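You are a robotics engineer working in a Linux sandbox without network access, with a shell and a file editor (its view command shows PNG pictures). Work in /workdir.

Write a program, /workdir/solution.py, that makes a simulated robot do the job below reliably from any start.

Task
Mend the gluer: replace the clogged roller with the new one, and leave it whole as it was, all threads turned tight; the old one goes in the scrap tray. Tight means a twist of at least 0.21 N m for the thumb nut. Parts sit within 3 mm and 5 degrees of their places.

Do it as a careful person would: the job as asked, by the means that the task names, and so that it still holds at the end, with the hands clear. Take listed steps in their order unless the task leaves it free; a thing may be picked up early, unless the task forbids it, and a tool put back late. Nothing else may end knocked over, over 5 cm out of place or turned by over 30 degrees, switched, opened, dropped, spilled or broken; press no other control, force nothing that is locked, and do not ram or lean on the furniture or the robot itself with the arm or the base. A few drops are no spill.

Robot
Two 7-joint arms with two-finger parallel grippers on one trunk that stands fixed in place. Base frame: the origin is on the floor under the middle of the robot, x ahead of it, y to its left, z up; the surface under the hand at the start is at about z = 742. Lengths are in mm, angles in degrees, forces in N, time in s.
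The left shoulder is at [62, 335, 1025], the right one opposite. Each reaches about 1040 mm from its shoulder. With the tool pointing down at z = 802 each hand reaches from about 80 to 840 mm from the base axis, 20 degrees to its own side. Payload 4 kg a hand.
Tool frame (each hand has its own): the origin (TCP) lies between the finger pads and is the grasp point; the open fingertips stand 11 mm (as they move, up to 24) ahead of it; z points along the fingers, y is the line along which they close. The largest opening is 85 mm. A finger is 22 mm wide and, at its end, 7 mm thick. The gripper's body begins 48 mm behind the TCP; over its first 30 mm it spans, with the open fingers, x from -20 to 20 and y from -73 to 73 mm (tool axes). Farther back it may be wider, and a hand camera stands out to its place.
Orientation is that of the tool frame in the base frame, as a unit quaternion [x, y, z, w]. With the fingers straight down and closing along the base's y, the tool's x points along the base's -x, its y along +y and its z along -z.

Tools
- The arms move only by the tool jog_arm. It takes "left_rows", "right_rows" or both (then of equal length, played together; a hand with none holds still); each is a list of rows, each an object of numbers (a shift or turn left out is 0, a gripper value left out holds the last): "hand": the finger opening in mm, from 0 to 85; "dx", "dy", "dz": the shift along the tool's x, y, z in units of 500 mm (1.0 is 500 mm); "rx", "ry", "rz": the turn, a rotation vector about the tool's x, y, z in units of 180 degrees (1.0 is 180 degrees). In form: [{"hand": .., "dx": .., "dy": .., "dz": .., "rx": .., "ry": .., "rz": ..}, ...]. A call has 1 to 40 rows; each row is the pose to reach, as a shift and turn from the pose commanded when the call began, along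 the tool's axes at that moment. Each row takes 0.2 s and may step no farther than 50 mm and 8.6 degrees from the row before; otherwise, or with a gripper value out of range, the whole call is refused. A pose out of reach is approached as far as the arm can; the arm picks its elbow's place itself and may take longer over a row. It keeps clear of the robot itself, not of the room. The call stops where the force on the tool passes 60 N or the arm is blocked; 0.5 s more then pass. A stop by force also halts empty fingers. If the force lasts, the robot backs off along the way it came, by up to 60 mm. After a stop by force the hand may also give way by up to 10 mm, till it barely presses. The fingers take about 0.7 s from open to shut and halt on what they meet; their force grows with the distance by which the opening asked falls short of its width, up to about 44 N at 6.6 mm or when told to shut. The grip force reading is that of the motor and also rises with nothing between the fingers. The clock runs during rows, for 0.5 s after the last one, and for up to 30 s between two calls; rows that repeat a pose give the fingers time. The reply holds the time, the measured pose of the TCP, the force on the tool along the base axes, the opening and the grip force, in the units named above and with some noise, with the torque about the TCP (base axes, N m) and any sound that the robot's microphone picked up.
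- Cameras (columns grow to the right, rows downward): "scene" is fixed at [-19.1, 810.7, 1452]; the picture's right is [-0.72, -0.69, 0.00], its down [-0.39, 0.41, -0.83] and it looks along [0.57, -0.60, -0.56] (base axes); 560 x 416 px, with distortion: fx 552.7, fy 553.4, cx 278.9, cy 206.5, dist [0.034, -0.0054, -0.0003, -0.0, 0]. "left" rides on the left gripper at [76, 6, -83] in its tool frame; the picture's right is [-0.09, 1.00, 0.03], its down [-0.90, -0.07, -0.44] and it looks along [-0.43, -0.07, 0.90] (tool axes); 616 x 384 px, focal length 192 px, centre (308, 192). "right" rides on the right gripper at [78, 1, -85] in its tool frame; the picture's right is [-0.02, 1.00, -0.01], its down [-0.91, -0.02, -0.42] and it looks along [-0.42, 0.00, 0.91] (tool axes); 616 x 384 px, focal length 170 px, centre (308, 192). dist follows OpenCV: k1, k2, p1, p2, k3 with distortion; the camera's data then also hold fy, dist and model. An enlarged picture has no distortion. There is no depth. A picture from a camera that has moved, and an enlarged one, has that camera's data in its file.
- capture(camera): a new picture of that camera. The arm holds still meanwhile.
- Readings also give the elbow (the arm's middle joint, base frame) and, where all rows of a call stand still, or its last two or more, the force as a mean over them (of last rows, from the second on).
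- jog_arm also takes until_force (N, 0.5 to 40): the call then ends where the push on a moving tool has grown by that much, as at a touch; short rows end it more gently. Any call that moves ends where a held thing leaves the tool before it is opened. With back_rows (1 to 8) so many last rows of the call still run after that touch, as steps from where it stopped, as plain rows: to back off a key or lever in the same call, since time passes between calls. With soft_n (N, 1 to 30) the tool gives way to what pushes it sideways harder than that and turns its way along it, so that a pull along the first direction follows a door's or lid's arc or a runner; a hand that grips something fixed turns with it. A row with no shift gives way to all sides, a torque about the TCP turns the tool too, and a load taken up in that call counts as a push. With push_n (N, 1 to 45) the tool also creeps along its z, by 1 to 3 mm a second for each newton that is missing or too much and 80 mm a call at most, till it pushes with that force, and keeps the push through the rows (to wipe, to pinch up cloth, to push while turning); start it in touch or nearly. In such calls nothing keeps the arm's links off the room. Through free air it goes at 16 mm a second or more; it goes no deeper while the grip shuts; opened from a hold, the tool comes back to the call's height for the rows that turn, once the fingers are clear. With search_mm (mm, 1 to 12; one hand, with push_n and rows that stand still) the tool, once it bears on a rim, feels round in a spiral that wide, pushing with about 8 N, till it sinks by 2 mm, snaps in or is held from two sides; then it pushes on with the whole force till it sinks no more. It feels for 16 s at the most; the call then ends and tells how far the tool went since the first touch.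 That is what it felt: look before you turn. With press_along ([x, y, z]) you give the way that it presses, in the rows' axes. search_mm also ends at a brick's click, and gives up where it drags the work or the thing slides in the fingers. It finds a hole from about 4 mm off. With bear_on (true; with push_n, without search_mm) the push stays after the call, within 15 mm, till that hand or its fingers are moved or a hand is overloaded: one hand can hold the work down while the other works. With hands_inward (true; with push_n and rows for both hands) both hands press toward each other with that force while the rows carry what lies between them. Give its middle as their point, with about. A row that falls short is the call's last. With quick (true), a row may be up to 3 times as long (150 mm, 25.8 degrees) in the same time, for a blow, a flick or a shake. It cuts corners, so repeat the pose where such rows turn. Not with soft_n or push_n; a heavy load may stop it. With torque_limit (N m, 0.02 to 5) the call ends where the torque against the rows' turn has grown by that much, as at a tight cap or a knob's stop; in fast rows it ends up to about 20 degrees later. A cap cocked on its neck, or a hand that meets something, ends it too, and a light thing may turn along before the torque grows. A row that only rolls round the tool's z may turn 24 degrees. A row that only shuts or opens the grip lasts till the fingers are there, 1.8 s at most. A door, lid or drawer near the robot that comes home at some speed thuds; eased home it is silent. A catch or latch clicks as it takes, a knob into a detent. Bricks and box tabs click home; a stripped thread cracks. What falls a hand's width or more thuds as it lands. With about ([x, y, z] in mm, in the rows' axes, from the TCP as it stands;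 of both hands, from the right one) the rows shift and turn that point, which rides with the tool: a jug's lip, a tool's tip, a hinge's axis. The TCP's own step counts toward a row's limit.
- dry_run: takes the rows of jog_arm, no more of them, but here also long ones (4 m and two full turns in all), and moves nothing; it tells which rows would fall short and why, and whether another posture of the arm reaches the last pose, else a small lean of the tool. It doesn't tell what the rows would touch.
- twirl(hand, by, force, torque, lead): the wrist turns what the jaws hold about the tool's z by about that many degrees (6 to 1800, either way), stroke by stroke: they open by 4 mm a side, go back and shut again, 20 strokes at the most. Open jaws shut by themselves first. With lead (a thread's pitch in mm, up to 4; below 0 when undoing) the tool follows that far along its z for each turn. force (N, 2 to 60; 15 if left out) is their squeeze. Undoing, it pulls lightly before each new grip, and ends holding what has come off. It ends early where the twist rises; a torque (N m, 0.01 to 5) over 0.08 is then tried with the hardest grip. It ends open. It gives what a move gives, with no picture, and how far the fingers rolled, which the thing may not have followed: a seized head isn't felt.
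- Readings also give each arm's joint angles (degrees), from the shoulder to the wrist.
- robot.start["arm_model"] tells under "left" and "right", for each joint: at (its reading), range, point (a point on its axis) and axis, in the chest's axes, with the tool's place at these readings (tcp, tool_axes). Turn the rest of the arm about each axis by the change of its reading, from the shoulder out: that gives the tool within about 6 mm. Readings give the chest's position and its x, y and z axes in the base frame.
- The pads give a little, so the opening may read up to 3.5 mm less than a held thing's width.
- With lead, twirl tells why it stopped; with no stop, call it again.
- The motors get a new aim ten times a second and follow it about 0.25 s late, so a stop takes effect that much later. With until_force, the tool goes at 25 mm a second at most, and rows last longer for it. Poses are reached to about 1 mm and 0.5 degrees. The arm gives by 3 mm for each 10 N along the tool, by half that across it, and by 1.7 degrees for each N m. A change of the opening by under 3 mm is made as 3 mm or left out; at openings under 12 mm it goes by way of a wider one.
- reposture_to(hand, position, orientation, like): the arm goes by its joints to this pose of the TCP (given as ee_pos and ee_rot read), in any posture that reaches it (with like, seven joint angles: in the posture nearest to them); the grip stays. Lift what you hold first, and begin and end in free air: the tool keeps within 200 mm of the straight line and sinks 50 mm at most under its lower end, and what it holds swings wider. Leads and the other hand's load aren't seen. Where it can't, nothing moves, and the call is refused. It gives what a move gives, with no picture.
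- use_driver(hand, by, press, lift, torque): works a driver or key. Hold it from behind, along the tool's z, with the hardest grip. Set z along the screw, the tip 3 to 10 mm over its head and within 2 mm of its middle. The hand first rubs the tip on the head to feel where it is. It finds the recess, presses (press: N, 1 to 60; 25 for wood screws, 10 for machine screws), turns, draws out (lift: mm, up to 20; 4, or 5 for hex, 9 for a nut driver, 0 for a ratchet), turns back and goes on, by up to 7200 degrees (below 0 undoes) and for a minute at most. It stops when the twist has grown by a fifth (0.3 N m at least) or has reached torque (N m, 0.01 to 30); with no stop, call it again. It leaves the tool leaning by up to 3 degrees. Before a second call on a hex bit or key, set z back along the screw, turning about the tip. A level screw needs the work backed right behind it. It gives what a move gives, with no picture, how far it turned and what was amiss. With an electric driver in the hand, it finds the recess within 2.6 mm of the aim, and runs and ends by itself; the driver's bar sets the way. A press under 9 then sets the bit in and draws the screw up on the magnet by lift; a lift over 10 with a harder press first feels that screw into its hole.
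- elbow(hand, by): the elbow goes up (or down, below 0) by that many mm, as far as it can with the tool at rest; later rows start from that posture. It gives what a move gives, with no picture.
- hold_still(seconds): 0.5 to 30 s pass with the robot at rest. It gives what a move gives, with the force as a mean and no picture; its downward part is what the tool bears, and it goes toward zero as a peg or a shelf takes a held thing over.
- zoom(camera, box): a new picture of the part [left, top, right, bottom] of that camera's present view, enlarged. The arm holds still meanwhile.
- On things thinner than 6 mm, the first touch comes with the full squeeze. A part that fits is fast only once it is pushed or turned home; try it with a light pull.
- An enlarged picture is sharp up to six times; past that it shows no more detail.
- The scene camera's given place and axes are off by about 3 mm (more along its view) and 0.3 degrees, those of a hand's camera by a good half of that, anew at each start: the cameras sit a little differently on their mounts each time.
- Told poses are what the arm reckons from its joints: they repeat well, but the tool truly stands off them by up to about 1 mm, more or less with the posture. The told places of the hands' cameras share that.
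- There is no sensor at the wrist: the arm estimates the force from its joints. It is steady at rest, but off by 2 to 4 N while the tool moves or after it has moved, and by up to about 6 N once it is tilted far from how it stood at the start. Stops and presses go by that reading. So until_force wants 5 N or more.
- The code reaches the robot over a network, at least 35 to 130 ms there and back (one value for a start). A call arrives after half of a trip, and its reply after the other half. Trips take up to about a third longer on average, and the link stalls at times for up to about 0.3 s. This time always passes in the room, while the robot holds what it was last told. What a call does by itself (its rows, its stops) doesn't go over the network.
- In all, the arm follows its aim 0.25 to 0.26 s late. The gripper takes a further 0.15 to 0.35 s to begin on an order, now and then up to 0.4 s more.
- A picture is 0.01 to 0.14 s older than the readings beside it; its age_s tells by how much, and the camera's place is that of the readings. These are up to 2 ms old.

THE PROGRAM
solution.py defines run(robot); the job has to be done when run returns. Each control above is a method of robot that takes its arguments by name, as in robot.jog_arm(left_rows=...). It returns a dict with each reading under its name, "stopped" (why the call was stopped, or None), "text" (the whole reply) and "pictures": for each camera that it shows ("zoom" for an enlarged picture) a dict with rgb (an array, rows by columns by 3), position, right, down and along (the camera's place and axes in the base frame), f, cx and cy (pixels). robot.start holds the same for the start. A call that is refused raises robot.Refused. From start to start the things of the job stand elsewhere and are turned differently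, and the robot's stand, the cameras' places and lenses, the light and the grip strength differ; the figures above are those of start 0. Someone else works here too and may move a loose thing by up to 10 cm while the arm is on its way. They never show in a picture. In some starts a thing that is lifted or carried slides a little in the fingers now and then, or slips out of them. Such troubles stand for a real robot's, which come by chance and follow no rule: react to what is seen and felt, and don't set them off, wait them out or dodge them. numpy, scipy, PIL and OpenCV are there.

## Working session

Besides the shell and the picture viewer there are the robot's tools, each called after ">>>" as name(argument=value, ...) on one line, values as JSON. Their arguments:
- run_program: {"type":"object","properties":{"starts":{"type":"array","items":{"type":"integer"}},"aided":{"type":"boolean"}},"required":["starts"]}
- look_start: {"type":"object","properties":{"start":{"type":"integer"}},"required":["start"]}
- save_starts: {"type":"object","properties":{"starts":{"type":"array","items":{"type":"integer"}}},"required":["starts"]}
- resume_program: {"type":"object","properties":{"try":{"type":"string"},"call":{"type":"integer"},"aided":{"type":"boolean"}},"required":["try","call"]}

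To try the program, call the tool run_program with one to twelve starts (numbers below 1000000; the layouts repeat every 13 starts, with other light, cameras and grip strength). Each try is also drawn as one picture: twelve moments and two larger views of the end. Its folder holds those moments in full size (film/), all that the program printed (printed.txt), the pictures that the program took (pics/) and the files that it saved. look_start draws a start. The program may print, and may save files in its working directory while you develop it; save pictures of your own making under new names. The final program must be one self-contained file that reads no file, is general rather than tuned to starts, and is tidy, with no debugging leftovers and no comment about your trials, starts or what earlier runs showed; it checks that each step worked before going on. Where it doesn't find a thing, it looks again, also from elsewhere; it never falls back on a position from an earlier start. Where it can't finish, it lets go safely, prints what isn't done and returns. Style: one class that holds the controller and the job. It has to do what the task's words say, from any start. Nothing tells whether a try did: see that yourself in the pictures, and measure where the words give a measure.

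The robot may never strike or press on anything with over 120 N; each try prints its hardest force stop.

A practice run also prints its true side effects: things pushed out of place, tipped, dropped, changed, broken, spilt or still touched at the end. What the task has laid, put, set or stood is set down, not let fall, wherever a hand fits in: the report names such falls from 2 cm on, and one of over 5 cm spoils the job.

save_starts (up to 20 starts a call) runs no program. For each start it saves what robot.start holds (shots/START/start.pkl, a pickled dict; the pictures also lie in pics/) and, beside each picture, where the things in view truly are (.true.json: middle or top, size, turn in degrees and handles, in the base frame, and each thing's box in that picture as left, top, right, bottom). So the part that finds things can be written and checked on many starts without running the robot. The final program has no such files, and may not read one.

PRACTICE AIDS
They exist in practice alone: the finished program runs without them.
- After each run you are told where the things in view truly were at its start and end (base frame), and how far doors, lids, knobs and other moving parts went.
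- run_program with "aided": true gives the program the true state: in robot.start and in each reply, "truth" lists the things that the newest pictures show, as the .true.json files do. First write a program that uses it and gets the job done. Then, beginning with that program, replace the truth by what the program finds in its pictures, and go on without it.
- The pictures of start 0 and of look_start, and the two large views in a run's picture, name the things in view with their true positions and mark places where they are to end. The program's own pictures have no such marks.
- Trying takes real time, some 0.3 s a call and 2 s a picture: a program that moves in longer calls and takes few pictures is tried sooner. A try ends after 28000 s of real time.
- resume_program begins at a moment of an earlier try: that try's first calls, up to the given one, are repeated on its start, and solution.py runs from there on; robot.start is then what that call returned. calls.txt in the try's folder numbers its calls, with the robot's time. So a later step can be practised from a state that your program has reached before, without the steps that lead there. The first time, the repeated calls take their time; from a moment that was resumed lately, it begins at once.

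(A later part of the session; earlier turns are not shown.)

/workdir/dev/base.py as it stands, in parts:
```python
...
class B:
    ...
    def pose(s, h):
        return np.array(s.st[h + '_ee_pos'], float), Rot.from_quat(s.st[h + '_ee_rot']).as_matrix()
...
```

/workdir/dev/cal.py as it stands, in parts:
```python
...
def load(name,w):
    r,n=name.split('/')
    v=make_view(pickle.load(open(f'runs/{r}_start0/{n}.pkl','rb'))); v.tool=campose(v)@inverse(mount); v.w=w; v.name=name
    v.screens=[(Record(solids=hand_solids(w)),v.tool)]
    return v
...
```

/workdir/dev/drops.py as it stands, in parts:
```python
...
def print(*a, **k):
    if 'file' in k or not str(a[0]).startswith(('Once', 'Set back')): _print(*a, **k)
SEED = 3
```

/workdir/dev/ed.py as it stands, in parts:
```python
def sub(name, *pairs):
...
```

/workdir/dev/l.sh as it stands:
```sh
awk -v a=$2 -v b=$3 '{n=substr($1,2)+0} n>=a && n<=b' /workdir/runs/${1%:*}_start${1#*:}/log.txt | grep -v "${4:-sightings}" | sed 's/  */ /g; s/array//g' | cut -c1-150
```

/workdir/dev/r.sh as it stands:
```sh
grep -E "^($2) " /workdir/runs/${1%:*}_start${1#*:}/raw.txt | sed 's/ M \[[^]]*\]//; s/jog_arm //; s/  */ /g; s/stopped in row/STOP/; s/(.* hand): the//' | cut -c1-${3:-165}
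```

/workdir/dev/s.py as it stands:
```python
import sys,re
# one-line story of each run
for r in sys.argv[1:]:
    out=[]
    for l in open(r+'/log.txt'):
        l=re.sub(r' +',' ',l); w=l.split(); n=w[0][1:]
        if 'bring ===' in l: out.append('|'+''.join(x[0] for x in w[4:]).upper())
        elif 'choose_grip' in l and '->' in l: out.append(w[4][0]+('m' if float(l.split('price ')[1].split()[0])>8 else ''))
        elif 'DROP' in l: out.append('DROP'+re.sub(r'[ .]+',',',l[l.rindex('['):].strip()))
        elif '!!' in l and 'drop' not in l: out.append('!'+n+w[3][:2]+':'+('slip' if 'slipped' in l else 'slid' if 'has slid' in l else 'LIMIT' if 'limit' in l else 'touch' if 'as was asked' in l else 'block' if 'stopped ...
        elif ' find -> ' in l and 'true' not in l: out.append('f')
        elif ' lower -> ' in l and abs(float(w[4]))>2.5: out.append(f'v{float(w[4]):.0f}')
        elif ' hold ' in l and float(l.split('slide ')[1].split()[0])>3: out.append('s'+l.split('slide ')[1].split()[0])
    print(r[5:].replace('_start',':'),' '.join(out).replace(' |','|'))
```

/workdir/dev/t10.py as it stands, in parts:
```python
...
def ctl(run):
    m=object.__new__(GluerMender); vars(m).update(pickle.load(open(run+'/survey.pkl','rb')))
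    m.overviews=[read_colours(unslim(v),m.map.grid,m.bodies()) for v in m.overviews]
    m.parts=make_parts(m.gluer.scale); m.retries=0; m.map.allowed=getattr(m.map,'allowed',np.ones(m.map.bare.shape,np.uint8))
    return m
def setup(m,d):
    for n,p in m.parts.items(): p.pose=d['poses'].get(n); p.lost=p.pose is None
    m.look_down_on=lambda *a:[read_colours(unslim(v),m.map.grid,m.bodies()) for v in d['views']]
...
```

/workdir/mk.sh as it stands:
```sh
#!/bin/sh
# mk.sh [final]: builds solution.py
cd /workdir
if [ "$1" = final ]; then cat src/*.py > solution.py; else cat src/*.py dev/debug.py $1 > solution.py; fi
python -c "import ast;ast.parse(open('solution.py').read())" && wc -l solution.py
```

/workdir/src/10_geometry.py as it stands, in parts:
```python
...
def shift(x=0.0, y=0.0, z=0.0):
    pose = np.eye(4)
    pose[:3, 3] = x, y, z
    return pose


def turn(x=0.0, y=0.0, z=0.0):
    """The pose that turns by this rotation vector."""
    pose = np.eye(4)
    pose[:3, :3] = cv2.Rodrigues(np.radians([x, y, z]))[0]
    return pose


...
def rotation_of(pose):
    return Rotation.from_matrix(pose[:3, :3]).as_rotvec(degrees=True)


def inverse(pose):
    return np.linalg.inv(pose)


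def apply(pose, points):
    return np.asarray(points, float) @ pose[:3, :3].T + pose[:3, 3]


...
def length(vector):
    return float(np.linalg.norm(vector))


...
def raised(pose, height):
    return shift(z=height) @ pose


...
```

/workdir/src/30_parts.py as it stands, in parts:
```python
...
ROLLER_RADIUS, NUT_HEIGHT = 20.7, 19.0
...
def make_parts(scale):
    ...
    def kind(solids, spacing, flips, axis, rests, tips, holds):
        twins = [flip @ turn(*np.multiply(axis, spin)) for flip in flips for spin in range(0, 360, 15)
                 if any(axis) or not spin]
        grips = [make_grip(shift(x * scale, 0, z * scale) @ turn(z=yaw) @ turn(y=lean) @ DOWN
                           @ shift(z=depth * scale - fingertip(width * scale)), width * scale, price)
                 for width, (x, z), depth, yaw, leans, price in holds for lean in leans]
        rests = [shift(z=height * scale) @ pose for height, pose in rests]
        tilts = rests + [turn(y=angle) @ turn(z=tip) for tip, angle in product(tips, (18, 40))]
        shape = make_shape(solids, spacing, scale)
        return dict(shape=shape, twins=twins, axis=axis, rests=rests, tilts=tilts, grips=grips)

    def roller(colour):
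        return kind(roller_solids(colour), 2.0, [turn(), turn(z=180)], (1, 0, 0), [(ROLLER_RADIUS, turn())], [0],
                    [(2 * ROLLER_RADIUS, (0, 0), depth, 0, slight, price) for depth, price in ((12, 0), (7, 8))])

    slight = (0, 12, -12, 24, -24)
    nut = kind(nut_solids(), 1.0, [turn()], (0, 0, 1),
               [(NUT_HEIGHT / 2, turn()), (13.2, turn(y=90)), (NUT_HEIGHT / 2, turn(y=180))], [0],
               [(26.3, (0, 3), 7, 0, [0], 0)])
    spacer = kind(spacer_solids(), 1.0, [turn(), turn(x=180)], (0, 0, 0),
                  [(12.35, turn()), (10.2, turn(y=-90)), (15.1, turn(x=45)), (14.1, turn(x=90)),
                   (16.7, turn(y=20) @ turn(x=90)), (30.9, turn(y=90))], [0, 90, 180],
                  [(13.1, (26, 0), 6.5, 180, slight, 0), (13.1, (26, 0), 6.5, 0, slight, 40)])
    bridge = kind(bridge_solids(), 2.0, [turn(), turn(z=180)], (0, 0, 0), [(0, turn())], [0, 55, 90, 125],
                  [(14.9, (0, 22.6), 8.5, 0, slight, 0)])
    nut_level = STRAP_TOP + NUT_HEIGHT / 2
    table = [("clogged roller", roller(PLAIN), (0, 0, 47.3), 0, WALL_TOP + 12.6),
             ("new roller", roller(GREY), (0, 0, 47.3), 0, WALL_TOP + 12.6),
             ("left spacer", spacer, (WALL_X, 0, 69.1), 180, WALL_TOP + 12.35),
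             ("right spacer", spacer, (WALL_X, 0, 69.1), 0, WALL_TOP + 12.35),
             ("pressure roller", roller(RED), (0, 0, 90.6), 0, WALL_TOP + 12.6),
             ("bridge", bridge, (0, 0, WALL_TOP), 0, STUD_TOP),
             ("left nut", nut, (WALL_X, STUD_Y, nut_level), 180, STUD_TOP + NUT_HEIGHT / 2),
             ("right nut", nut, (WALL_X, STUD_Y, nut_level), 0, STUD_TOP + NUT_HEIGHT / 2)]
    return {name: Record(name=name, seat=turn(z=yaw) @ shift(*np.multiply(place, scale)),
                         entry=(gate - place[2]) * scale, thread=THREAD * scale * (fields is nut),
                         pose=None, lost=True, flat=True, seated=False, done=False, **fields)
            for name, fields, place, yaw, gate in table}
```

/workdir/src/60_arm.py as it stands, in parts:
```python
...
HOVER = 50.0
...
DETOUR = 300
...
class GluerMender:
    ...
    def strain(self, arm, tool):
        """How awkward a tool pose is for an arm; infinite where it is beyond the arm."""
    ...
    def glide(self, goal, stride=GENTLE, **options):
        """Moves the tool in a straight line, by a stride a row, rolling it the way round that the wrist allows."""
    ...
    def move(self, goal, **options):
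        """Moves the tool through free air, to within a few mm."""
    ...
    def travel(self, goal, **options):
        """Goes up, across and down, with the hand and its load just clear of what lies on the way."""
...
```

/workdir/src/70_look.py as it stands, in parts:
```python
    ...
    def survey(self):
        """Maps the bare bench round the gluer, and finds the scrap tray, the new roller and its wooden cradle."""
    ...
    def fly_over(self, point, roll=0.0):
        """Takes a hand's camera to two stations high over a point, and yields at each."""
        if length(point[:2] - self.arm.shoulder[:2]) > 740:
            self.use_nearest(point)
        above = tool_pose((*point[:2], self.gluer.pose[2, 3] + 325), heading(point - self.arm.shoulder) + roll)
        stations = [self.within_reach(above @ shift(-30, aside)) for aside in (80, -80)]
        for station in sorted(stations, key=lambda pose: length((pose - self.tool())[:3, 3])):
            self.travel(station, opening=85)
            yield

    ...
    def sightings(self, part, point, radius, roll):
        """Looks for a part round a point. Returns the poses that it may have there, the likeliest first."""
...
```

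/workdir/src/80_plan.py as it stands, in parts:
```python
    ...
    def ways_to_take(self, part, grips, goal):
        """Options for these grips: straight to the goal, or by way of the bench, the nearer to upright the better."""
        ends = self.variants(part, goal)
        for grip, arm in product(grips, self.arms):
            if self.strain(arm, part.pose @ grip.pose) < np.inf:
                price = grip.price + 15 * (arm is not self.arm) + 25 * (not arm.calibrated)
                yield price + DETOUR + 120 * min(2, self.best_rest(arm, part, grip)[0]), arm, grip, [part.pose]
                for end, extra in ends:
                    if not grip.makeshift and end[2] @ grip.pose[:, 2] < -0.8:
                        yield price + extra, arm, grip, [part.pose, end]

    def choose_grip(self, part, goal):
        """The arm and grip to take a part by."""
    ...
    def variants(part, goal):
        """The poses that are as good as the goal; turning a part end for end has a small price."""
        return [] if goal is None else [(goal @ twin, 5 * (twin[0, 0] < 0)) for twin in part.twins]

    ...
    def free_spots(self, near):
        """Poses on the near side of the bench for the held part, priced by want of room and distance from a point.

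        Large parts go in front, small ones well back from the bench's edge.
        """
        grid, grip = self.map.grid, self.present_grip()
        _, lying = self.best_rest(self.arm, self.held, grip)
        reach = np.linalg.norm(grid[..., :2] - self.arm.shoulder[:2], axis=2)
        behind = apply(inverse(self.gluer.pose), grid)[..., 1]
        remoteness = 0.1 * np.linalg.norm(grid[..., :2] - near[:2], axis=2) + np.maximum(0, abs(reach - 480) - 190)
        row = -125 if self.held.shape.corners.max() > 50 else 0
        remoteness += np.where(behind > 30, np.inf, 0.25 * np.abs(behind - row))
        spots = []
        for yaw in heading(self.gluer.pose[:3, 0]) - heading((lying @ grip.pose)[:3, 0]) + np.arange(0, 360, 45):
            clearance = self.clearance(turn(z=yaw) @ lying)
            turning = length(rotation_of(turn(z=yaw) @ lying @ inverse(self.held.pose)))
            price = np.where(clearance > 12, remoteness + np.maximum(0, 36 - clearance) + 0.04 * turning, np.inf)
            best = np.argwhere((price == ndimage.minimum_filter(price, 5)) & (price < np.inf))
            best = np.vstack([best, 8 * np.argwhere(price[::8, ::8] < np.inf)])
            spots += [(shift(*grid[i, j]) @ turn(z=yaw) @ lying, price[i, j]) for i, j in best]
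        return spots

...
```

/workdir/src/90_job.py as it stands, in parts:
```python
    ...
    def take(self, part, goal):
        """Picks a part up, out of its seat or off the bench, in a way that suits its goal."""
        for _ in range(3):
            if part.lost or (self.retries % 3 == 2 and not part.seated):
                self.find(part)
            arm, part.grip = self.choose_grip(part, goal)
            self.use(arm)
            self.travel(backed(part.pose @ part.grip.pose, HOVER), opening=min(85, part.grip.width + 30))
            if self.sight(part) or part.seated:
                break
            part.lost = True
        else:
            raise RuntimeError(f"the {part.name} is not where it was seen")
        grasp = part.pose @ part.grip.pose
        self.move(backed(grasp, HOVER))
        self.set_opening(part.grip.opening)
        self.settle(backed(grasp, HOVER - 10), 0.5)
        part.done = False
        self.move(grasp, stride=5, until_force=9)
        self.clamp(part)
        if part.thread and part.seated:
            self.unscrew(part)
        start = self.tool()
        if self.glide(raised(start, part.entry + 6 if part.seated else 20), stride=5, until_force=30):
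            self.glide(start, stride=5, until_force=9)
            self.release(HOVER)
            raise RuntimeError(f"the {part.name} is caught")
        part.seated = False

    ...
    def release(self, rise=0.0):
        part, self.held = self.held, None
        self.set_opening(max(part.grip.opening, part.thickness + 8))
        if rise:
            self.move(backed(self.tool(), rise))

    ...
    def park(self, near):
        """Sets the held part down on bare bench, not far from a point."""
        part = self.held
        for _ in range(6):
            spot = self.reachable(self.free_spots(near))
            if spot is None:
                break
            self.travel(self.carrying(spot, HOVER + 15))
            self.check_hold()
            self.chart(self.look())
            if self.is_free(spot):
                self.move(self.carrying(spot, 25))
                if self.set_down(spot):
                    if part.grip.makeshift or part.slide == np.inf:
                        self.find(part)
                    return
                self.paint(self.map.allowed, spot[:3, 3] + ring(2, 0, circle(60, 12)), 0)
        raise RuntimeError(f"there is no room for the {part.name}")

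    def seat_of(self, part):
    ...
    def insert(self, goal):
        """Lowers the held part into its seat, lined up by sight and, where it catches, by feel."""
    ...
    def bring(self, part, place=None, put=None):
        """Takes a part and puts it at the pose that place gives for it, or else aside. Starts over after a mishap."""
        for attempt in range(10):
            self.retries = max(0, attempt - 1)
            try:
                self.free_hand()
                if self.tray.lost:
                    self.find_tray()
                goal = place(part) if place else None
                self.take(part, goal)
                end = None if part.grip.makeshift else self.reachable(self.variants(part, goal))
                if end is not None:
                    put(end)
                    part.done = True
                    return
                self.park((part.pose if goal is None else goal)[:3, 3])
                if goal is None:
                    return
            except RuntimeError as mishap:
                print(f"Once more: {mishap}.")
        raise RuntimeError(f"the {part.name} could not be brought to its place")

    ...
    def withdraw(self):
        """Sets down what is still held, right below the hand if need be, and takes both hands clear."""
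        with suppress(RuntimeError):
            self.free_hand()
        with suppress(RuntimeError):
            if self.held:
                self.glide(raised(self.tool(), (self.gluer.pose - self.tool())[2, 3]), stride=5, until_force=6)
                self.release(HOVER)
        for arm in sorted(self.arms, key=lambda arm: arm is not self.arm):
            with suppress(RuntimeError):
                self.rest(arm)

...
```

```bash
cd /workdir && python3 dev/s.py runs/024_start19 runs/024_start21 runs/024_start39 runs/024_start23 | cut -c1-2500
```

```text
024:19 f|RN r DROP[184,-25,155,] f rm f|LN r|B r s3.3|PR r !264pa:slip f r|RS r|LS l DROP[-165,-8,82,] f lm f|CR r|NR l|LS l f l DROP[-388,66,60,] f lm f lm f f l|RS r|PR r DROP[,220,-123,97,] f r|B r DROP[449,-98,134,] f r s4.4|LN r DROP[-167,-108,78,] f r|RN rm f rm f rm DROP[185,-18,117,] f rm f rm f rm s11.6 f f rm f r
024:21 f|RN l|LN l|B l v3|PR l DROP[,-1,-151,136,] f l|RS l DROP[,80,-1,143,] f rm f|LS l DROP[-78,-0,140,] f l s16.6 !456pa:falls_short s16.5 l|CR l !505sc:falls_short l|NR l|LS l|RS r DROP[464,-1,53,] f r|PR l|B l|LN l DROP[-224,2,141,] f lm f lm f f lm f l|RN l
024:39 f|RN l DROP[142,-9,159,] f lm f|LN l|B l !222pa:slip f l|PR l|RS l DROP[,78,0,140,] f lm f|LS l DROP[-77,-0,146,] f lm f|CR l|NR l|LS l DROP[-494,0,107,] f l|RS l DROP[266,-24,122,] f lm f l|PR l|B l|LN l DROP[-235,1,144,] f lm !698ta:touch lm s5.8 f f lm f lm f lm f f lm f l|RN lm !1081fi:falls_short|LN l|B l|PR l|RS l|LS l DROP[-76,1,150,] f l|NR l|RN|NR l|LS l|RS l v3 s4.6|PR l|B l|LN l
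024:23 f|RN r|LN r|B r|PR r|RS r|LS r DROP[-205,-114,111,] f lm f|CR r|NR r DROP[-154,-18,144,] f r|LS l v37 v37 v38|RS l DROP[110,11,152,] f r|PR r DROP[,51,-148,133,] f r|B r DROP[237,-80,139,] f r|LN r|RN r f r
```

```bash
cd /workdir && grep -n "=== right nut" runs/024_start19/log.txt; awk '/=== right nut/{c++} c>=2' runs/024_start19/log.txt | grep -v sightings | sed 's/  */ /g; s/array//g' | cut -c1-160 | tail -n +12| head -70
```

```text
14:[58 92] bring === right nut
206:[823 1487] bring === right nut
[876 1577] lower -> -1.16 miss [-0.4 -0.38] F [-0.8 2.6 2.7] at [185. -19. 13.6][90. 90. 0.]
[878 1579] find right nut
[891 1597] find -> [ 645.4 -207.9 762. ][ 4.9 89.8 0.7] flat True seated False
[891 1597] find -> true [([186, -18, 13]), ([-79, -47, 122])]
[891 1597] choose_grip -> right [ 643.4 -208.1 778.5][4.2 0. 0. ] w 27 price 35 roll -8 strain 0 clash 6
[895 1610] f88 sight right nut 0.80 d [-1. 0.3 -0.2 -0. -0.2 0.2]
[904 1625] DROP right nut [185. -18. 117.]
[904 1625] !! park drop
[904 1625] find right nut
[917 1642] find -> [ 637.3 -243. 758. ][112.5 -0.1 179.9] flat True seated False
[917 1642] find -> true []
[917 1642] choose_grip -> right [ 633.7 -251.9 777.3][-112.5 36. 0. ] w 27 price 77 roll -103 strain 39 clash 4
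[921 1658] f91 sight right nut 0.82 d [ 1. -1. 0.8 0.2 0.7 -4.2]
[932 1680] f92 hold right nut 0.85/0.85 slide 0.7 d [-0.7 -0. 0.2 0. 0.3 -0. ]
[937 1687] lower -> -0.92 miss [ 0.44 -0.01] F [-1.1 1.6 -2.2] at [175. -34. 13.6][ 45. 45. -90.]
[939 1690] find right nut
[952 1708] find -> [ 625.8 -196.2 760.8][49.8 89.5 0.9] flat False seated False
[952 1708] find -> true [([172, -37, 13]), ([-79, -47, 122])]
[952 1708] choose_grip -> right [ 625.8 -196.2 782.8][138.9 0. 0. ] w 20 price 38 roll 125 strain 8 clash 3
[956 1722] f95 sight right nut 0.85 d [ 0.5 -1.1 2.1 -11. -1.3 0.8]
[968 1743] f96 hold right nut 0.85/0.85 slide 0.8 d [ 0.5 -0.1 -0.6 0.4 0.1 -0.8]
[973 1750] lower -> 0.33 miss [ 0.04 -0.09] F [0. 2.5 1.9] at [185. -24. 13.6][ 0. 90. 0.]
[975 1753] find right nut
[986 1767] find -> [ 639.6 -207.6 762.3][-88.2 89.8 -1.8] flat True seated False
[986 1767] find -> true [([185, -24, 13]), ([-79, -47, 122])]
[986 1767] choose_grip -> right [ 639.6 -207.6 779.2][3.6 0. 0. ] w 20 price 33 roll -9 strain 0 clash 5
[990 1780] f99 sight right nut 0.83 d [ 0.2 -0.8 0.4 0. -0.6 0.2]
[1000 1796] f100 hold right nut 0.35/0.84 slide 11.6 d [-1. -0.3 11.6 -0.2 4.9 -0. ]
[1005 1803] lower -> -1.21 miss [ 0.87 -0.09] F [0.8 3. 0.4] at [200. -54. 13.6][ 0. 90. 0.]
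[1007 1805] find right nut
[1018 1821] find -> [ 614.5 -224.7 762.6][-88.1 89.8 -1.9] flat True seated False
[1018 1821] find -> true [([200, -50, 14]), ([-79, -47, 122])]
[1018 1821] find right nut
[1026 1834] find -> [ 614.3 -224.7 762.1][-88. 89.7 -2. ] flat True seated False
[1026 1834] find -> true [([200, -50, 14]), ([-79, -47, 122])]
[1026 1834] choose_grip -> right [ 615.4 -240.8 777.3][-86.1 36. -0. ] w 27 price 42 roll -77 strain 38 clash 3
[1030 1849] f105 sight right nut 0.80 d [-0.2 0.1 1.7 -0. 0. -0.5]
[1040 1869] f106 hold right nut 0.81/0.81 slide 0.2 d [0.2 0.1 0. 0. 0.1 0.1]
[1045 1876] lower -> -0.19 miss [-0.4 0.48] F [-2.8 3.2 2.6] at [245. -24. 9.8][90. 0. -0.]
[1047 1879] find right nut
[1058 1895] find -> [ 644. -267.5 757.9][45. 0.2 -0.1] flat True seated False
[1058 1895] find -> true [([245, -24, 9]), ([-79, -47, 122])]
[1058 1895] choose_grip -> right [ 644. -267.4 777.3][75. 0.2 0. ] w 27 price 0 roll 68 strain 2 clash 9
[1062 1903] f109 sight right nut 0.81 d [-0. -0.3 1.3 -0. -0.4 -1.5]
[1074 1921] f110 hold right nut 0.79/0.80 slide 0.5 d [-0. 0.1 0.5 0.1 -0.1 0. ]
[1074 1921] f111 seat gluer 0.83 d [ 0.9 0.1 -0.2 -0. 0.1 0.1]
[1080 1928] lower -> 0.39 miss [0.19 0.12] F [1.4 0.9 2.2] at [ 79.8 46.9 129.3][75.1 0. 0.1]
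[1090 1952] comes_off -> False
[1131 2056] tighten -> True
[1135 2059] f112 sight right nut 0.82 d [ 0.6 -0. 0.9 0.1 -0.1 -0.2]
```

```bash
cd /workdir && sh dev/r.sh 024:21 "45[2-6]|50[1-5]" 200; sh dev/r.sh 024:1001 "23[5-8]" 200;  sh dev/r.sh 024:39 "107[8-9]|108[01]" 200
```

```text
452 864.2 l zoom look<check_hold<_s [649.7 677.9 840. ][-91.3 0.4 0.1] F [-1.9 -0.2 -0.7] w 13.5 36.9 j [-21 65 34 40 -30 81 133] 
453 864.2 l capture look<park<bring [649.7 677.9 840. ][-91.3 0.4 0.1] F [-1.9 -0.2 -0.7] w 13.5 36.9 j [-21 65 34 40 -30 81 133] 
454 866.7 l glide<move<_move 3 [648. 683.5 815.5][-91.3 -14.3 0. ] F [0.1 0.2 0. ] w 13.5 37.4 j [-36 82 32 2 -43 105 126] 
455 867.9 l glide<move<_move 2 [646.9 683.3 814.6][-91. -15. 0.2] F [1.3 0.5 1.7] w 13.5 38.1 j [-36 82 31 3 -43 105 126] 
456 868.8 l glide<move<_move 1 [646.7 683.2 814.2][-91. -15.4 0.4] F [ 0.8 0.3 -0.4] w 13.5 36.9 j [-36 82 31 2 -44 105 126] 
501 936.7 l glide<take<bring 15 [654.8 230.6 880. ][88.5 -0.1 0.1] F [-0.6 -0.2 -6.2] w 42.1 36.6 j [ 37 63 73 66 -58 87 -65] 
502 938.1 l glide<move<_move 4 [655. 230.7 922.5][88.5 0. -0. ] F [-0.5 1.2 -6.9] w 42.1 37.0 j [ 36 60 73 62 -56 91 -67] 
503 942.4 l glide<move<_move 20 [705.2 22.2 921.4][88.6 3.5 -0.3] F [-1. 2.4 -4.1] w 42.1 36.3 j [ 26 72 65 3 -67 105 -112] 
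504 943.2 l glide<move<_move 3 [705.1 18.4 922.1][88.5 3.5 -0.4] F [-0.5 -0.5 -4.5] w 42.1 36.8 j [ 26 72 66 2 -69 105 -113] 
505 944.1 l glide<move<_move 3 [703.8 15. 921.1][88.4 3.6 -0.6] F [-0.3 0. -4.2] w 42.1 36.8 j [ 26 73 66 2 -69 105 -114] 
235 438.2 r glide<move<_move 10 [372.1 343.6 925.9][ 90.5 -18.3 -15.2] F [-1. -0.8 -2.7] w 19.4 39.0 j [ 78 51 25 57 -16 52 29] 
236 444.4 r glide<move<_move 15 [326.3 251.6 926.9][158. 12.3 2.9] F [-0.6 -1.5 -0.2] w 19.4 38.8 j [ 56 65 -62 41 63 100 68] 
237 445.2 r glide<move<_move 4 [326.3 251.6 926.7][158. 12.3 2.9] F [-1.1 -1.1 -0.4] w 19.4 39.0 j [ 56 65 -62 41 63 100 68] 
238 445.9 r glide<move<_move 4 [326.3 251.6 926.8][158. 12.3 2.9] F [-0.7 -1.3 -0.4] w 19.4 39.2 j [ 56 65 -62 41 63 100 68] 
1078 1869.8 l zoom look<look_down_on<sightings [ 129.4 -157.1 1067. ][-72.5 -0.3 -0.2] F [-1.1 -2. 0.8] w 85.2 0.0 j [ 98 26 27 71 -12 85 0] 
1079 1873.7 l glide<move<_move 2 [ 137.1 -220.6 1065.5][-73.4 0.3 0. ] F [-2.2 -0.9 0.5] w 85.2 0.1 j [ 93 36 26 54 -15 93 0] 
1080 1874.5 l glide<move<_move 1 [ 137. -220.4 1066.1][-73.5 0.1 -0.2] F [-1.2 -1.5 0. ] w 85.2 0.1 j [ 93 36 25 54 -15 92 1] 
1081 1875.2 l glide<move<_move 1 [ 137. -220.4 1066.2][-73.5 0.1 -0.2] F [-1.3 -1.5 0. ] w 85.2 0.0 j [ 93 36 25 54 -15 92 1] 
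```

```bash
cd /workdir && awk '/=== left spacer/{c++} c>=2' runs/024_start23/log.txt | grep -v sightings | sed 's/  */ /g; s/array//g' | cut -c1-160 | head -18; sh dev/l.sh 024:39 1030 1085 xxx | head -30
```

```text
[387 683] bring === left spacer
[387 683] choose_grip -> left [484.5 446.8 767.8][-21.8 -0.3 0. ] w 13 price 0 roll -37 strain 1 clash 5
[393 694] f30 sight left spacer 0.84 d [ 0.1 0.2 0.3 -0.1 -0.4 -0.1]
[404 711] f31 hold left spacer 0.75/0.76 slide 0.6 d [ 0.3 0.1 -0.5 0. -0. -0. ]
[404 711] f32 seat gluer 0.69 d [-0.3 0.3 -0. 0. -0. -0.1]
[411 721] lower -> 37.09 miss [ 0.27 -0.21] F [ 0.6 -1.2 0.9] at [-75.9 0.3 68.2][179.9 0. -0. ]
[414 723] f33 hold left spacer 0.78/0.78 slide 0.9 d [ 0.1 0. -0.3 0. -0. 0. ]
[414 723] f34 seat gluer 0.71 d [-0.1 0.2 -0.1 0. -0. -0.1]
[419 731] lower -> 37.39 miss [ 0.25 -0.09] F [ 0.8 -0.9 2.2] at [-75.7 0.3 68.1][179.9 0. -0. ]
[422 734] f35 hold left spacer 0.77/0.77 slide 1.1 d [ 0. -0. -0.2 0. 0.2 0. ]
[422 734] f36 seat gluer 0.70 d [-0.2 0.3 -0.1 0. -0. -0.1]
[427 742] lower -> 38.04 miss [ 0.09 -0.36] F [-1.1 -1.5 1.7] at [-75. 0.4 68.2][179.9 0. -0. ]
[430 744] f37 hold left spacer 0.77/0.77 slide 1.2 d [ 0. 0. -0.1 0. 0.1 0. ]
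[430 744] f38 seat gluer 0.72 d [-0.2 0.1 -0.1 0. -0. -0.1]
[436 755] lower -> 0.07 miss [ 0.32 -0.07] F [ 0.2 -0.1 1.9] at [-76.8 0.1 68.2][179.9 0. -0. ]
[440 759] f39 sight left spacer 0.76 d [ 0.8 -0.3 -0.3 -0. 0.2 0.2]
[440 759] bring === right spacer
[440 759] choose_grip -> left [ 446. -183.9 768.6][42.6 0.3 -0.1] w 13 price 0 roll 96 strain 3 clash 1
[1030 1798] s111 sightings right nut r25 3.2s [ 234 -237 14]F 0.26/0.36 [ 227 -237 14]F 0.24/0.34 [ 218 -237 14]F 0.25/0.34 [ 211 -236 14]F 0.25/0.33
[1036 1808] s112 sightings right nut r180 5.5s [ 173 -226 19] 0.38/0.46 [ 253 -249 12]F 0.26/0.43 [ 176 -237 6] 0.34/0.43 [ 160 -246 14]F 0.26/0.41
[1042 1817] s113 sightings right nut r25 3.2s [ 152 -247 13]F 0.28/0.39 [ 154 -241 13]F 0.27/0.38 [ 198 -235 6] 0.29/0.36 [ 151 -247 13] 0.28/0.34
[1048 1825] s114 sightings right nut r25 2.8s [ 145 -237 12]F 0.29/0.41 [ 138 -236 13]F 0.29/0.40 [ 147 -248 13]F 0.27/0.39 [ 140 -250 13]F 0.25/0.36
[1054 1832] s115 sightings right nut r180 4.9s [307 5 22] 0.71/0.71 [292 9 23] 0.65/0.65 [180 37 28] 0.51/0.51 [180 37 27] 0.50/0.50
[1060 1844] s116 sightings right nut r25 3.4s [300 -1 25]F 0.38/0.43 [315 -4 15]F 0.37/0.42 [325 -6 18] 0.42/0.42 [315 -4 18] 0.42/0.42
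[1066 1851] s117 sightings right nut r25 3.7s [186 22 26]F 0.50/0.55 [197 19 26]F 0.50/0.55 [185 22 25] 0.49/0.49 [197 19 26] 0.49/0.49
[1072 1860] s118 sightings right nut r180 4.2s [ 317 -236 13]F 0.37/0.54 [ 320 -235 17] 0.37/0.48 [ 306 -234 12]F 0.33/0.46 [ 306 -237 7] 0.36/0.45
[1078 1870] s119 sightings right nut r25 2.9s [ 302 -234 13] 0.31/0.34 [ 293 -234 14] 0.30/0.33 [ 317 -243 13]F 0.21/0.32 [ 314 -234 13] 0.28/0.31
[1081 1875] !! find the left arm falls short
[1081 1875] find right nut
```

```bash
cd /workdir && sh dev/l.sh 024:39 60 175 | head -24; echo; awk '/=== right nut/{c++} c>=2' runs/024_start39/log.txt | sed 's/  */ /g; s/array//g' | cut -c1-160 | head -12
```

```text
[76 149] comes_off -> False
[82 160] comes_off -> False
[88 172] comes_off -> False
[94 185] comes_off -> False
[99 195] comes_off -> True
[104 202] DROP right nut [142. -9. 159.]
[104 202] !! park drop
[104 202] find right nut
[116 220] find -> [396.7 26.3 756.1][105.7 89.3 1.2] flat True seated False
[116 220] find -> true [([128, -54, 14]), ([-76, -45, 119])]
[116 220] choose_grip -> left [393.6 20.9 772.2][-75.5 0. 15. ] w 26 price 53 roll -24 strain 16 clash 10
[120 234] f6 sight right nut 0.77 d [ 0.4 0.1 -0.3 -0. -0.3 0.5]
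[131 251] f7 hold right nut 0.75/0.76 slide 0.7 d [-0.4 -0. 0.5 0. 0.1 0. ]
[136 258] lower -> 0.56 miss [-0.5 -0.24] F [-0.1 -1.7 2.6] at [160. -50. 13.2][-90.2 75. 90. ]
[138 260] find right nut
[149 277] find -> [397.7 -5.8 756. ][90.1 89.7 -0.1] flat True seated False
[149 277] find -> true [([160, -53, 14]), ([-76, -45, 119])]
[149 277] bring === left nut
[149 277] choose_grip -> left [404.7 231.2 878.9][-14.8 0. 0. ] w 26 price 0 roll 1 strain 0 clash 0
[152 284] f10 sight left nut 0.79 d [ 0.2 -0.1 1.6 0. -0. -0.3]

[971 1704] bring === right nut
[971 1704] choose_grip -> left [397.7 -5.8 773. ][0.1 0. 0. ] w 19 price 33 roll 45 strain 1 clash 1
[975 1716] f102 sight right nut 0.04 d [ 1. -0.5 -0.1 -0. 0. -6.4]
[975 1716] find right nut
[982 1723] s103 sightings right nut r180 5.6s [ 166 -236 13]F 0.36/0.48 [ 165 -238 10] 0.38/0.46 [ 183 -232 11] 0.38/0.45 [ 184 -236 9]F 0.32/0.44
[988 1733] s104 sightings right nut r25 3.4s [ 156 -242 13]F 0.25/0.37 [ 182 -232 15] 0.31/0.36 [ 173 -232 15] 0.31/0.36 [ 151 -253 13]F 0.24/0.36
[994 1742] s105 sightings right nut r25 3.7s [198 19 26]F 0.49/0.54 [198 19 26] 0.49/0.49 [176 24 26]F 0.40/0.45 [176 24 25] 0.43/0.43
[1000 1751] s106 sightings right nut r180 5.6s [ 163 -233 14]F 0.36/0.48 [ 163 -233 12]F 0.36/0.47 [ 164 -234 12] 0.40/0.46 [ 164 -233 13] 0.40/0.46
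[1006 1760] s107 sightings right nut r25 3.1s [ 172 -234 13]F 0.35/0.48 [ 160 -234 13]F 0.36/0.48 [ 152 -234 13]F 0.36/0.47 [ 185 -234 13]F 0.33/0.47
[1012 1768] s108 sightings right nut r25 3.7s [227 85 45]F 0.42/0.47 [228 85 42] 0.46/0.46 [234 88 55]F 0.35/0.40 [234 88 50] 0.38/0.38
[1018 1780] s109 sightings right nut r180 5.6s [213 71 38] 0.47/0.47 [ 217 -232 10] 0.39/0.43 [ 64 3 144]F 0.37/0.42 [212 69 41]F 0.37/0.42
[1024 1789] s110 sightings right nut r25 3.9s [234 77 57]F 0.47/0.52 [234 78 52] 0.49/0.49 [211 77 48]F 0.43/0.48 [230 92 47]F 0.42/0.47
```

```bash
cd /workdir && cat > dev/t13.py <<'E'
__name__='x'
exec(open('/workdir/dev/t10.py').read())
run='/workdir/runs/'+sys.argv[1]; G=pickle.load(open(run+'/survey.pkl','rb'))['gluer'].pose
last=None
for f in sorted(glob.glob(run+'/s[0-9]*.pkl')):
    d=pickle.load(open(f,'rb')); t=d['truth'] or []; t=t['things'] if isinstance(t,dict) else t
    s=str([apply(inverse(G),x['centre']).round().astype(int).tolist() for x in t if sys.argv[2] in x['name'] and 'centre' in x])
    if s!=last: print(f[-8:-4],s)
    last=s
E
python3 dev/t13.py 024_start39 nut | head -20; grep -E "lower|DROP" runs/024_start39/log.txt | sed 's/  */ /g; s/miss.*at//' | cut -c1-90 | head -14
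```

```text
s001 [[77, 45, 118], [-76, -45, 119]]
s004 [[128, -54, 14], [-76, -45, 119]]
s008 [[160, -53, 14], [-76, -45, 119]]
s013 [[160, -53, 14], [-235, 1, 10]]
s020 [[2935, -2266, -726], [-235, 1, 10]]
s021 [[3527, -3210, -726], [-235, 1, 10]]
s067 []
s068 [[3527, -3210, -726], [-346, 137, 21]]
s069 []
s075 [[3527, -3210, -726], [-228, -11, 13]]
s081 [[3527, -3210, -726], [-224, 2, 13]]
s085 [[3527, -3210, -726], [-201, 20, 13]]
s089 [[3527, -3210, -726], [-200, -20, 13]]
s096 [[3527, -3210, -726], [-160, 20, 10]]
s103 [[3527, -3210, -726], [-76, -45, 118]]
s160 [[3527, -3210, -726], [-169, 0, 10]]
[104 202] DROP right nut [142. -9. 159.]
[136 258] lower -> 0.56  [160. -50. 13.2][-90.2 75. 90. ]
[205 380] lower -> 0.24  [-235. -0. 9.5][180. 0. 0.]
[251 454] lower -> 0.19  [ 300. -125. 0.][-180. 0. 0.]
[274 485] lower -> 0.64  [ -0. -150. 20.7][-0. -0. -0.]
[290 510] DROP right spacer [ 78. 0. 140.]
[323 579] lower -> 0.66  [265. -25. 12.4][180. 0. 0.]
[350 630] DROP left spacer [-77. -0. 146.]
[383 695] lower -> 0.98  [-495. 0. 12.4][ -0.1 -0. 180. ]
[417 760] lower -> 0.87  [287.5 70.4 24.7][168.5 0. -0. ]
[451 812] lower -> 0.42  [ 0.3 -0. 47.6][ 0.1 0. -15. ]
[468 837] DROP left spacer [-494. 0. 107.]
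[502 892] lower -> 0.17  [-76.5 0.2 69.5][180. 0.1 0. ]
[521 922] DROP right spacer [266. -24. 122.]
```

```bash
cd /workdir && cat dev/ed.py && cat > /tmp/e.py <<'E'
import sys; sys.path.insert(0,'dev')
from ed import sub
sub('30', "pose=None, lost=True, flat=True, seated=False, done=False, **fields)",
          "pose=None, lost=True, flat=True, seated=False, done=False, tries=[], **fields)",
    "        tilts = rests + [turn(y=angle) @ turn(z=tip) for tip, angle in product(tips, (18, 40))]",
    "        tilts = rests + [turn(y=angle) @ turn(z=side) for side, angle in tips]",
    "[(ROLLER_RADIUS, turn())], [0],\n", "[(ROLLER_RADIUS, turn())],\n                    product([0], (*propped, 62, 84)),\n",
    "    slight = (0, 12, -12, 24, -24)", "    slight, propped = (0, 12, -12, 24, -24), (18, 40)",
    "turn(y=180))], [0],", "turn(y=180))], product([0], propped),",
    "(30.9, turn(y=90))], [0, 90, 180],", "(30.9, turn(y=90))], product((0, 90, 180), propped),",
    "[(0, turn())], [0, 55, 90, 125],\n                  [(14.9,", "[(0, turn())],\n                  product((0, 55, 90, 125), propped), [(14.9,")
sub('70', """        if length(point[:2] - self.arm.shoulder[:2]) > 740:
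""", """        nearest = min(length(point[:2] - arm.shoulder[:2]) for arm in self.arms)
        if length(point[:2] - self.arm.shoulder[:2]) > min(740, nearest + 300):
""")
sub('80', ('''        """Options for these grips: straight''', '''                yield price + DETOUR'''),
'''        """Options for these grips: straight to the goal, or by way of the bench, the nearer to upright the better.

        A grip costs more for each time that one like it has failed.
        """
        ends = self.variants(part, goal)
        for grip, arm in product(grips, self.arms):
            tool = part.pose @ grip.pose
            if self.strain(arm, tool) < np.inf:
                failed = sum(abs(tool[:, 1] @ old[:, 1]) > 0.8 and length((tool - old)[:2, 3]) < 15 for old in part.tries)
                price = grip.price + 15 * (arm is not self.arm) + 25 * (not arm.calibrated) + 150 * failed
''',
'''        Large parts go in front, small ones well back from the bench's edge.
''', '''        Large parts go in front, small ones well back from the bench's edge. A nut on its side has its top to the front:
        so it can't roll to that edge, and the hand has room to stand it up.
''',
"remoteness = 0.1 * np.linalg", "remoteness = 0.12 * np.linalg",
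"np.inf, 0.25 * np.abs(behind - row))", "np.inf, 0.16 * np.abs(behind - row))",
('''            clearance = self.clearance(turn(z=yaw) @ lying)''', '''            best = np.argwhere((price'''),
'''            pose = turn(z=yaw) @ lying
            clearance, turning = self.clearance(pose), length(rotation_of(pose @ inverse(self.held.pose)))
            price = np.where(clearance > 12, remoteness + np.maximum(0, 36 - clearance) + 0.04 * turning, np.inf)
            if self.held.thread:
                price += 60 * pose[:, 2] @ self.gluer.pose[:, 1]
''',
"shift(*grid[i, j]) @ turn(z=yaw) @ lying,", "shift(*grid[i, j]) @ pose,")
sub('90', '''        part.done = False
        self.move(grasp''', '''        part.done = False
        part.tries.append(grasp)
        self.move(grasp''',
'''        raise RuntimeError(f"there is no room for the {part.name}")
''', '''        self.put_back()
        raise RuntimeError(f"there is no room for the {part.name}")

    def put_back(self):
        """Lowers the held part where it was picked up, till it is borne, and lets go."""
        part = self.held
        self.travel(raised(part.tries[-1], part.entry + 22))
        self.glide(part.tries[-1], stride=4, until_force=7)
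        part.lost = True
        self.release(HOVER)
''',
('''                if end is not None:
                    put(end)''', '''            except RuntimeError as mishap'''),
'''                if end is None:
                    self.park((part.pose if goal is None else goal)[:3, 3])
                else:
                    put(end)
                part.tries, part.done = [], end is not None
                may_roll = part.thread and abs(part.pose[2, 2]) < 0.5
                if part.done or (goal is None and not may_roll):
                    return
''',
'''"""Sets down what is still held, right below the hand if need be, and takes both hands clear."""''',
'''"""Sets down what is still held and takes both hands clear."""''',
('''                self.glide(raised(self.tool(), (self.gluer.pose - self.tool())[2, 3]), stride=5''', '''        for arm in sorted(self.arms'''),
'''                self.put_back()
''')
E
python3 /tmp/e.py && ./mk.sh && sed -n '/def ways_to_take/,/def choose_grip/p' src/80_plan.py && sed -n '/def bring/,/def free_hand/p;/def withdraw/,/def mend/p' src/90_job.py; grep "sightings pressure" runs/024_start1000/log.txt | head -8 | cut -c1-160
```

```text
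def sub(name, *pairs):
    import glob
    f, = glob.glob(f'/workdir/src/{name}*.py') if name[0].isdigit() else [name]
    s = open(f).read()
    for a, b in zip(pairs[::2], pairs[1::2]):
        if isinstance(a, tuple):
            i = s.index(a[0]); j = s.index(a[1], i + 1) if a[1] else len(s)
            s = s[:i] + b + s[j:]
        else:
            assert s.count(a) == 1, (f, s.count(a), a)
            s = s.replace(a, b)
    open(f, 'w').write(s)
1777 solution.py
    def ways_to_take(self, part, grips, goal):
        """Options for these grips: straight to the goal, or by way of the bench, the nearer to upright the better.

        A grip costs more for each time that one like it has failed.
        """
        ends = self.variants(part, goal)
        for grip, arm in product(grips, self.arms):
            tool = part.pose @ grip.pose
            if self.strain(arm, tool) < np.inf:
                failed = sum(abs(tool[:, 1] @ old[:, 1]) > 0.8 and length((tool - old)[:2, 3]) < 15 for old in part.tries)
                price = grip.price + 15 * (arm is not self.arm) + 25 * (not arm.calibrated) + 150 * failed
                yield price + DETOUR + 120 * min(2, self.best_rest(arm, part, grip)[0]), arm, grip, [part.pose]
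                for end, extra in ends:
                    if not grip.makeshift and end[2] @ grip.pose[:, 2] < -0.8:
                        yield price + extra, arm, grip, [part.pose, end]

    def choose_grip(self, part, goal):
    def bring(self, part, place=None, put=None):
        """Takes a part and puts it at the pose that place gives for it, or else aside. Starts over after a mishap."""
        for attempt in range(10):
            self.retries = max(0, attempt - 1)
            try:
                self.free_hand()
                if self.tray.lost:
                    self.find_tray()
                goal = place(part) if place else None
                self.take(part, goal)
                end = None if part.grip.makeshift else self.reachable(self.variants(part, goal))
                if end is None:
                    self.park((part.pose if goal is None else goal)[:3, 3])
                else:
                    put(end)
                part.tries, part.done = [], end is not None
                may_roll = part.thread and abs(part.pose[2, 2]) < 0.5
                if part.done or (goal is None and not may_roll):
                    return
            except RuntimeError as mishap:
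                print(f"Once more: {mishap}.")
        raise RuntimeError(f"the {part.name} could not be brought to its place")

    def free_hand(self):
    def withdraw(self):
        """Sets down what is still held and takes both hands clear."""
        with suppress(RuntimeError):
            self.free_hand()
        with suppress(RuntimeError):
            if self.held:
                self.put_back()
        for arm in sorted(self.arms, key=lambda arm: arm is not self.arm):
            with suppress(RuntimeError):
                self.rest(arm)

    def mend(self):
[597 1064]   s56 sightings pressure roller r180 6.3s [-14 -34 102]F 0.39/0.49 [ -6 -24  97]F 0.36/0.46 [-13 -34 101] 0.39/0.43 [ -6 -24  95] 0.36/0.41
[603 1074]   s57 sightings pressure roller r25 3.4s [-24 -34  98]F 0.21/0.33 [ -3 -22 107]F 0.21/0.31 [-42 -60  31]F 0.17/0.31 [-4  4 88]F 0.23/0.30
[609 1084]   s58 sightings pressure roller r180 6.9s [-53 -42  74]F 0.35/0.50 [-51 -43  85] 0.39/0.49 [-22 -38  73]F 0.31/0.45 [-16 -35  71] 0.35/0.43
[615 1095]   s59 sightings pressure roller r25 2.9s [-52 -43  74]F 0.25/0.40 [-51 -44  78] 0.28/0.38 [-5  5 89]F 0.25/0.32 [-5  5 89]F 0.25/0.32
[621 1102]   s60 sightings pressure roller r25 4.0s [-1 -4 89]F 0.29/0.36 [-1 -4 89]F 0.29/0.36 [-1  0 80] 0.31/0.34 [-1  0 80] 0.31/0.34
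[627 1114]   s61 sightings pressure roller r180 6.7s [-53 -36  74]F 0.37/0.53 [-16 -36  91]F 0.36/0.50 [-52 -37  80] 0.38/0.50 [-16 -35 101] 0.40/0.49
[633 1125]   s62 sightings pressure roller r25 3.0s [-50 -38  73]F 0.25/0.43 [-50 -39  74] 0.28/0.41 [ 0 -3 89]F 0.29/0.36 [ 0 -3 89]F 0.29/0.36
[639 1133]   s63 sightings pressure roller r25 2.9s [-14 -35 103]F 0.26/0.41 [ 4 -1 88]F 0.29/0.36 [ 4 -1 88]F 0.29/0.36 [-12 -35 103] 0.27/0.36
```

```bash
cd /workdir && cat > dev/t14.py <<'E'
__name__='x'
exec(open('/workdir/dev/t10.py').read())
run='/workdir/runs/'+sys.argv[1]; m=ctl(run)
for n in sys.argv[2:]:
    d=pickle.load(open(f'{run}/s{int(n):03d}.pkl','rb')); setup(m,d); part=m.parts[d['name']]; t0=time.time()
    r=m.sightings(part,d['point'],d['radius'],0)
    t=d['truth'] or []; t=t['things'] if isinstance(t,dict) else t
    print(n,d['radius'],f'{time.time()-t0:.0f}s',*[f'{apply(inverse(m.gluer.pose), s.pose[:3,3]).round().astype(int)}{s.pose[2,0]:.2f} {s.support:.2f}/{s.merit:.2f}' for s in r[:2]],'true',[apply(inverse(m.gluer.pose),x['centre']).round() for x in t if d['name'] in x['name'] and 'centre' in x])
E
python3 dev/t14.py 024_start1000 56 57 58 59 61 62
```

```text
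56 180 6s [-38 -40  95]-0.92 0.76/0.91 [-38 -40  95]-0.92 0.76/0.91 true [array([-38., -39.,  96.])]
57 25 4s [-38 -39  95]-0.92 0.75/0.92 [-24 -34  98]-0.64 0.21/0.33 true [array([-38., -39.,  96.])]
58 180 6s [-38 -40  96]-0.92 0.78/0.95 [-58 -36  96]-0.99 0.40/0.57 true [array([-38., -39.,  96.])]
59 25 3s [-38 -39  94]-0.92 0.74/0.92 [-53 -36  95]-0.99 0.30/0.47 true [array([-38., -39.,  96.])]
61 180 6s [-38 -39  95]-0.92 0.79/0.96 [-38 -39  95]-0.92 0.79/0.96 true [array([-38., -39.,  96.])]
62 25 4s [-38 -39  95]-0.92 0.78/0.96 [-38 -39  96]-0.92 0.78/0.96 true [array([-38., -39.,  96.])]
```

```bash
cd /workdir && ./mk.sh final && awk 'length>120{print FILENAME": "FNR": "$0}' src/*.py; python3 -m pyflakes solution.py 2>&1 | head; python3 - <<'E'
import re,ast
s=open('/workdir/solution.py').read(); t=ast.parse(s)
for n in ast.walk(t):
    if isinstance(n,ast.FunctionDef):
        if len(re.findall(r'\b'+n.name+r'\b',s))<2: print('unused fn',n.name)
        src=ast.get_source_segment(s,n)
        names=[x for x in ast.walk(n) if isinstance(x,ast.Name)]
        loads={x.id for x in names if isinstance(x.ctx,ast.Load)}
        for x in {x.id for x in names if isinstance(x.ctx,ast.Store)}|{a.arg for a in n.args.args}:
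            if x not in loads and x not in('_','self'): print('unused var',n.name,x)
for c in set(re.findall(r'\b[A-Z_]{3,}\b',s)):
    if len(re.findall(r'\b'+c+r'\b',s))<2: print('const',c)
E
```

```text
1655 solution.py
src/80_plan.py: 63:                 failed = sum(abs(tool[:, 1] @ old[:, 1]) > 0.8 and length((tool - old)[:2, 3]) < 15 for old in part.tries)
src/90_job.py: 53:         """Lowers the tool toward a pose till it is borne, twice at the same height. Returns how far above it that is."""
python3.13: No module named pyflakes
unused fn __init__
const CHAIN_APPROX_SIMPLE
const INTER_LINEAR
const BORDER_REPLICATE
const TCP
const RETR_EXTERNAL
```

```bash
cd /workdir && cat > /tmp/e.py <<'E'
import sys; sys.path.insert(0,'dev')
from ed import sub
sub('80', "failed = sum(abs(tool[:, 1] @ old[:, 1]) > 0.8 and length((tool - old)[:2, 3]) < 15 for old in part.tries)",
 "failed = sum(abs(tool[:, 1] @ earlier[:, 1]) > 0.8 and length((tool - earlier)[:2, 3]) < 15\n                             for earlier in part.tries)")
sub('90', '"""Lowers the tool toward a pose till it is borne, twice at the same height. Returns how far above it that is."""',
 '"""Lowers the tool toward a pose till it is borne twice at one height. Returns how far above the pose."""')
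E
python3 /tmp/e.py; sed -i 's/^SEED = 3/SEED = 4/' dev/drops.py; ./mk.sh dev/drops.py
```

```text
1810 solution.py
```

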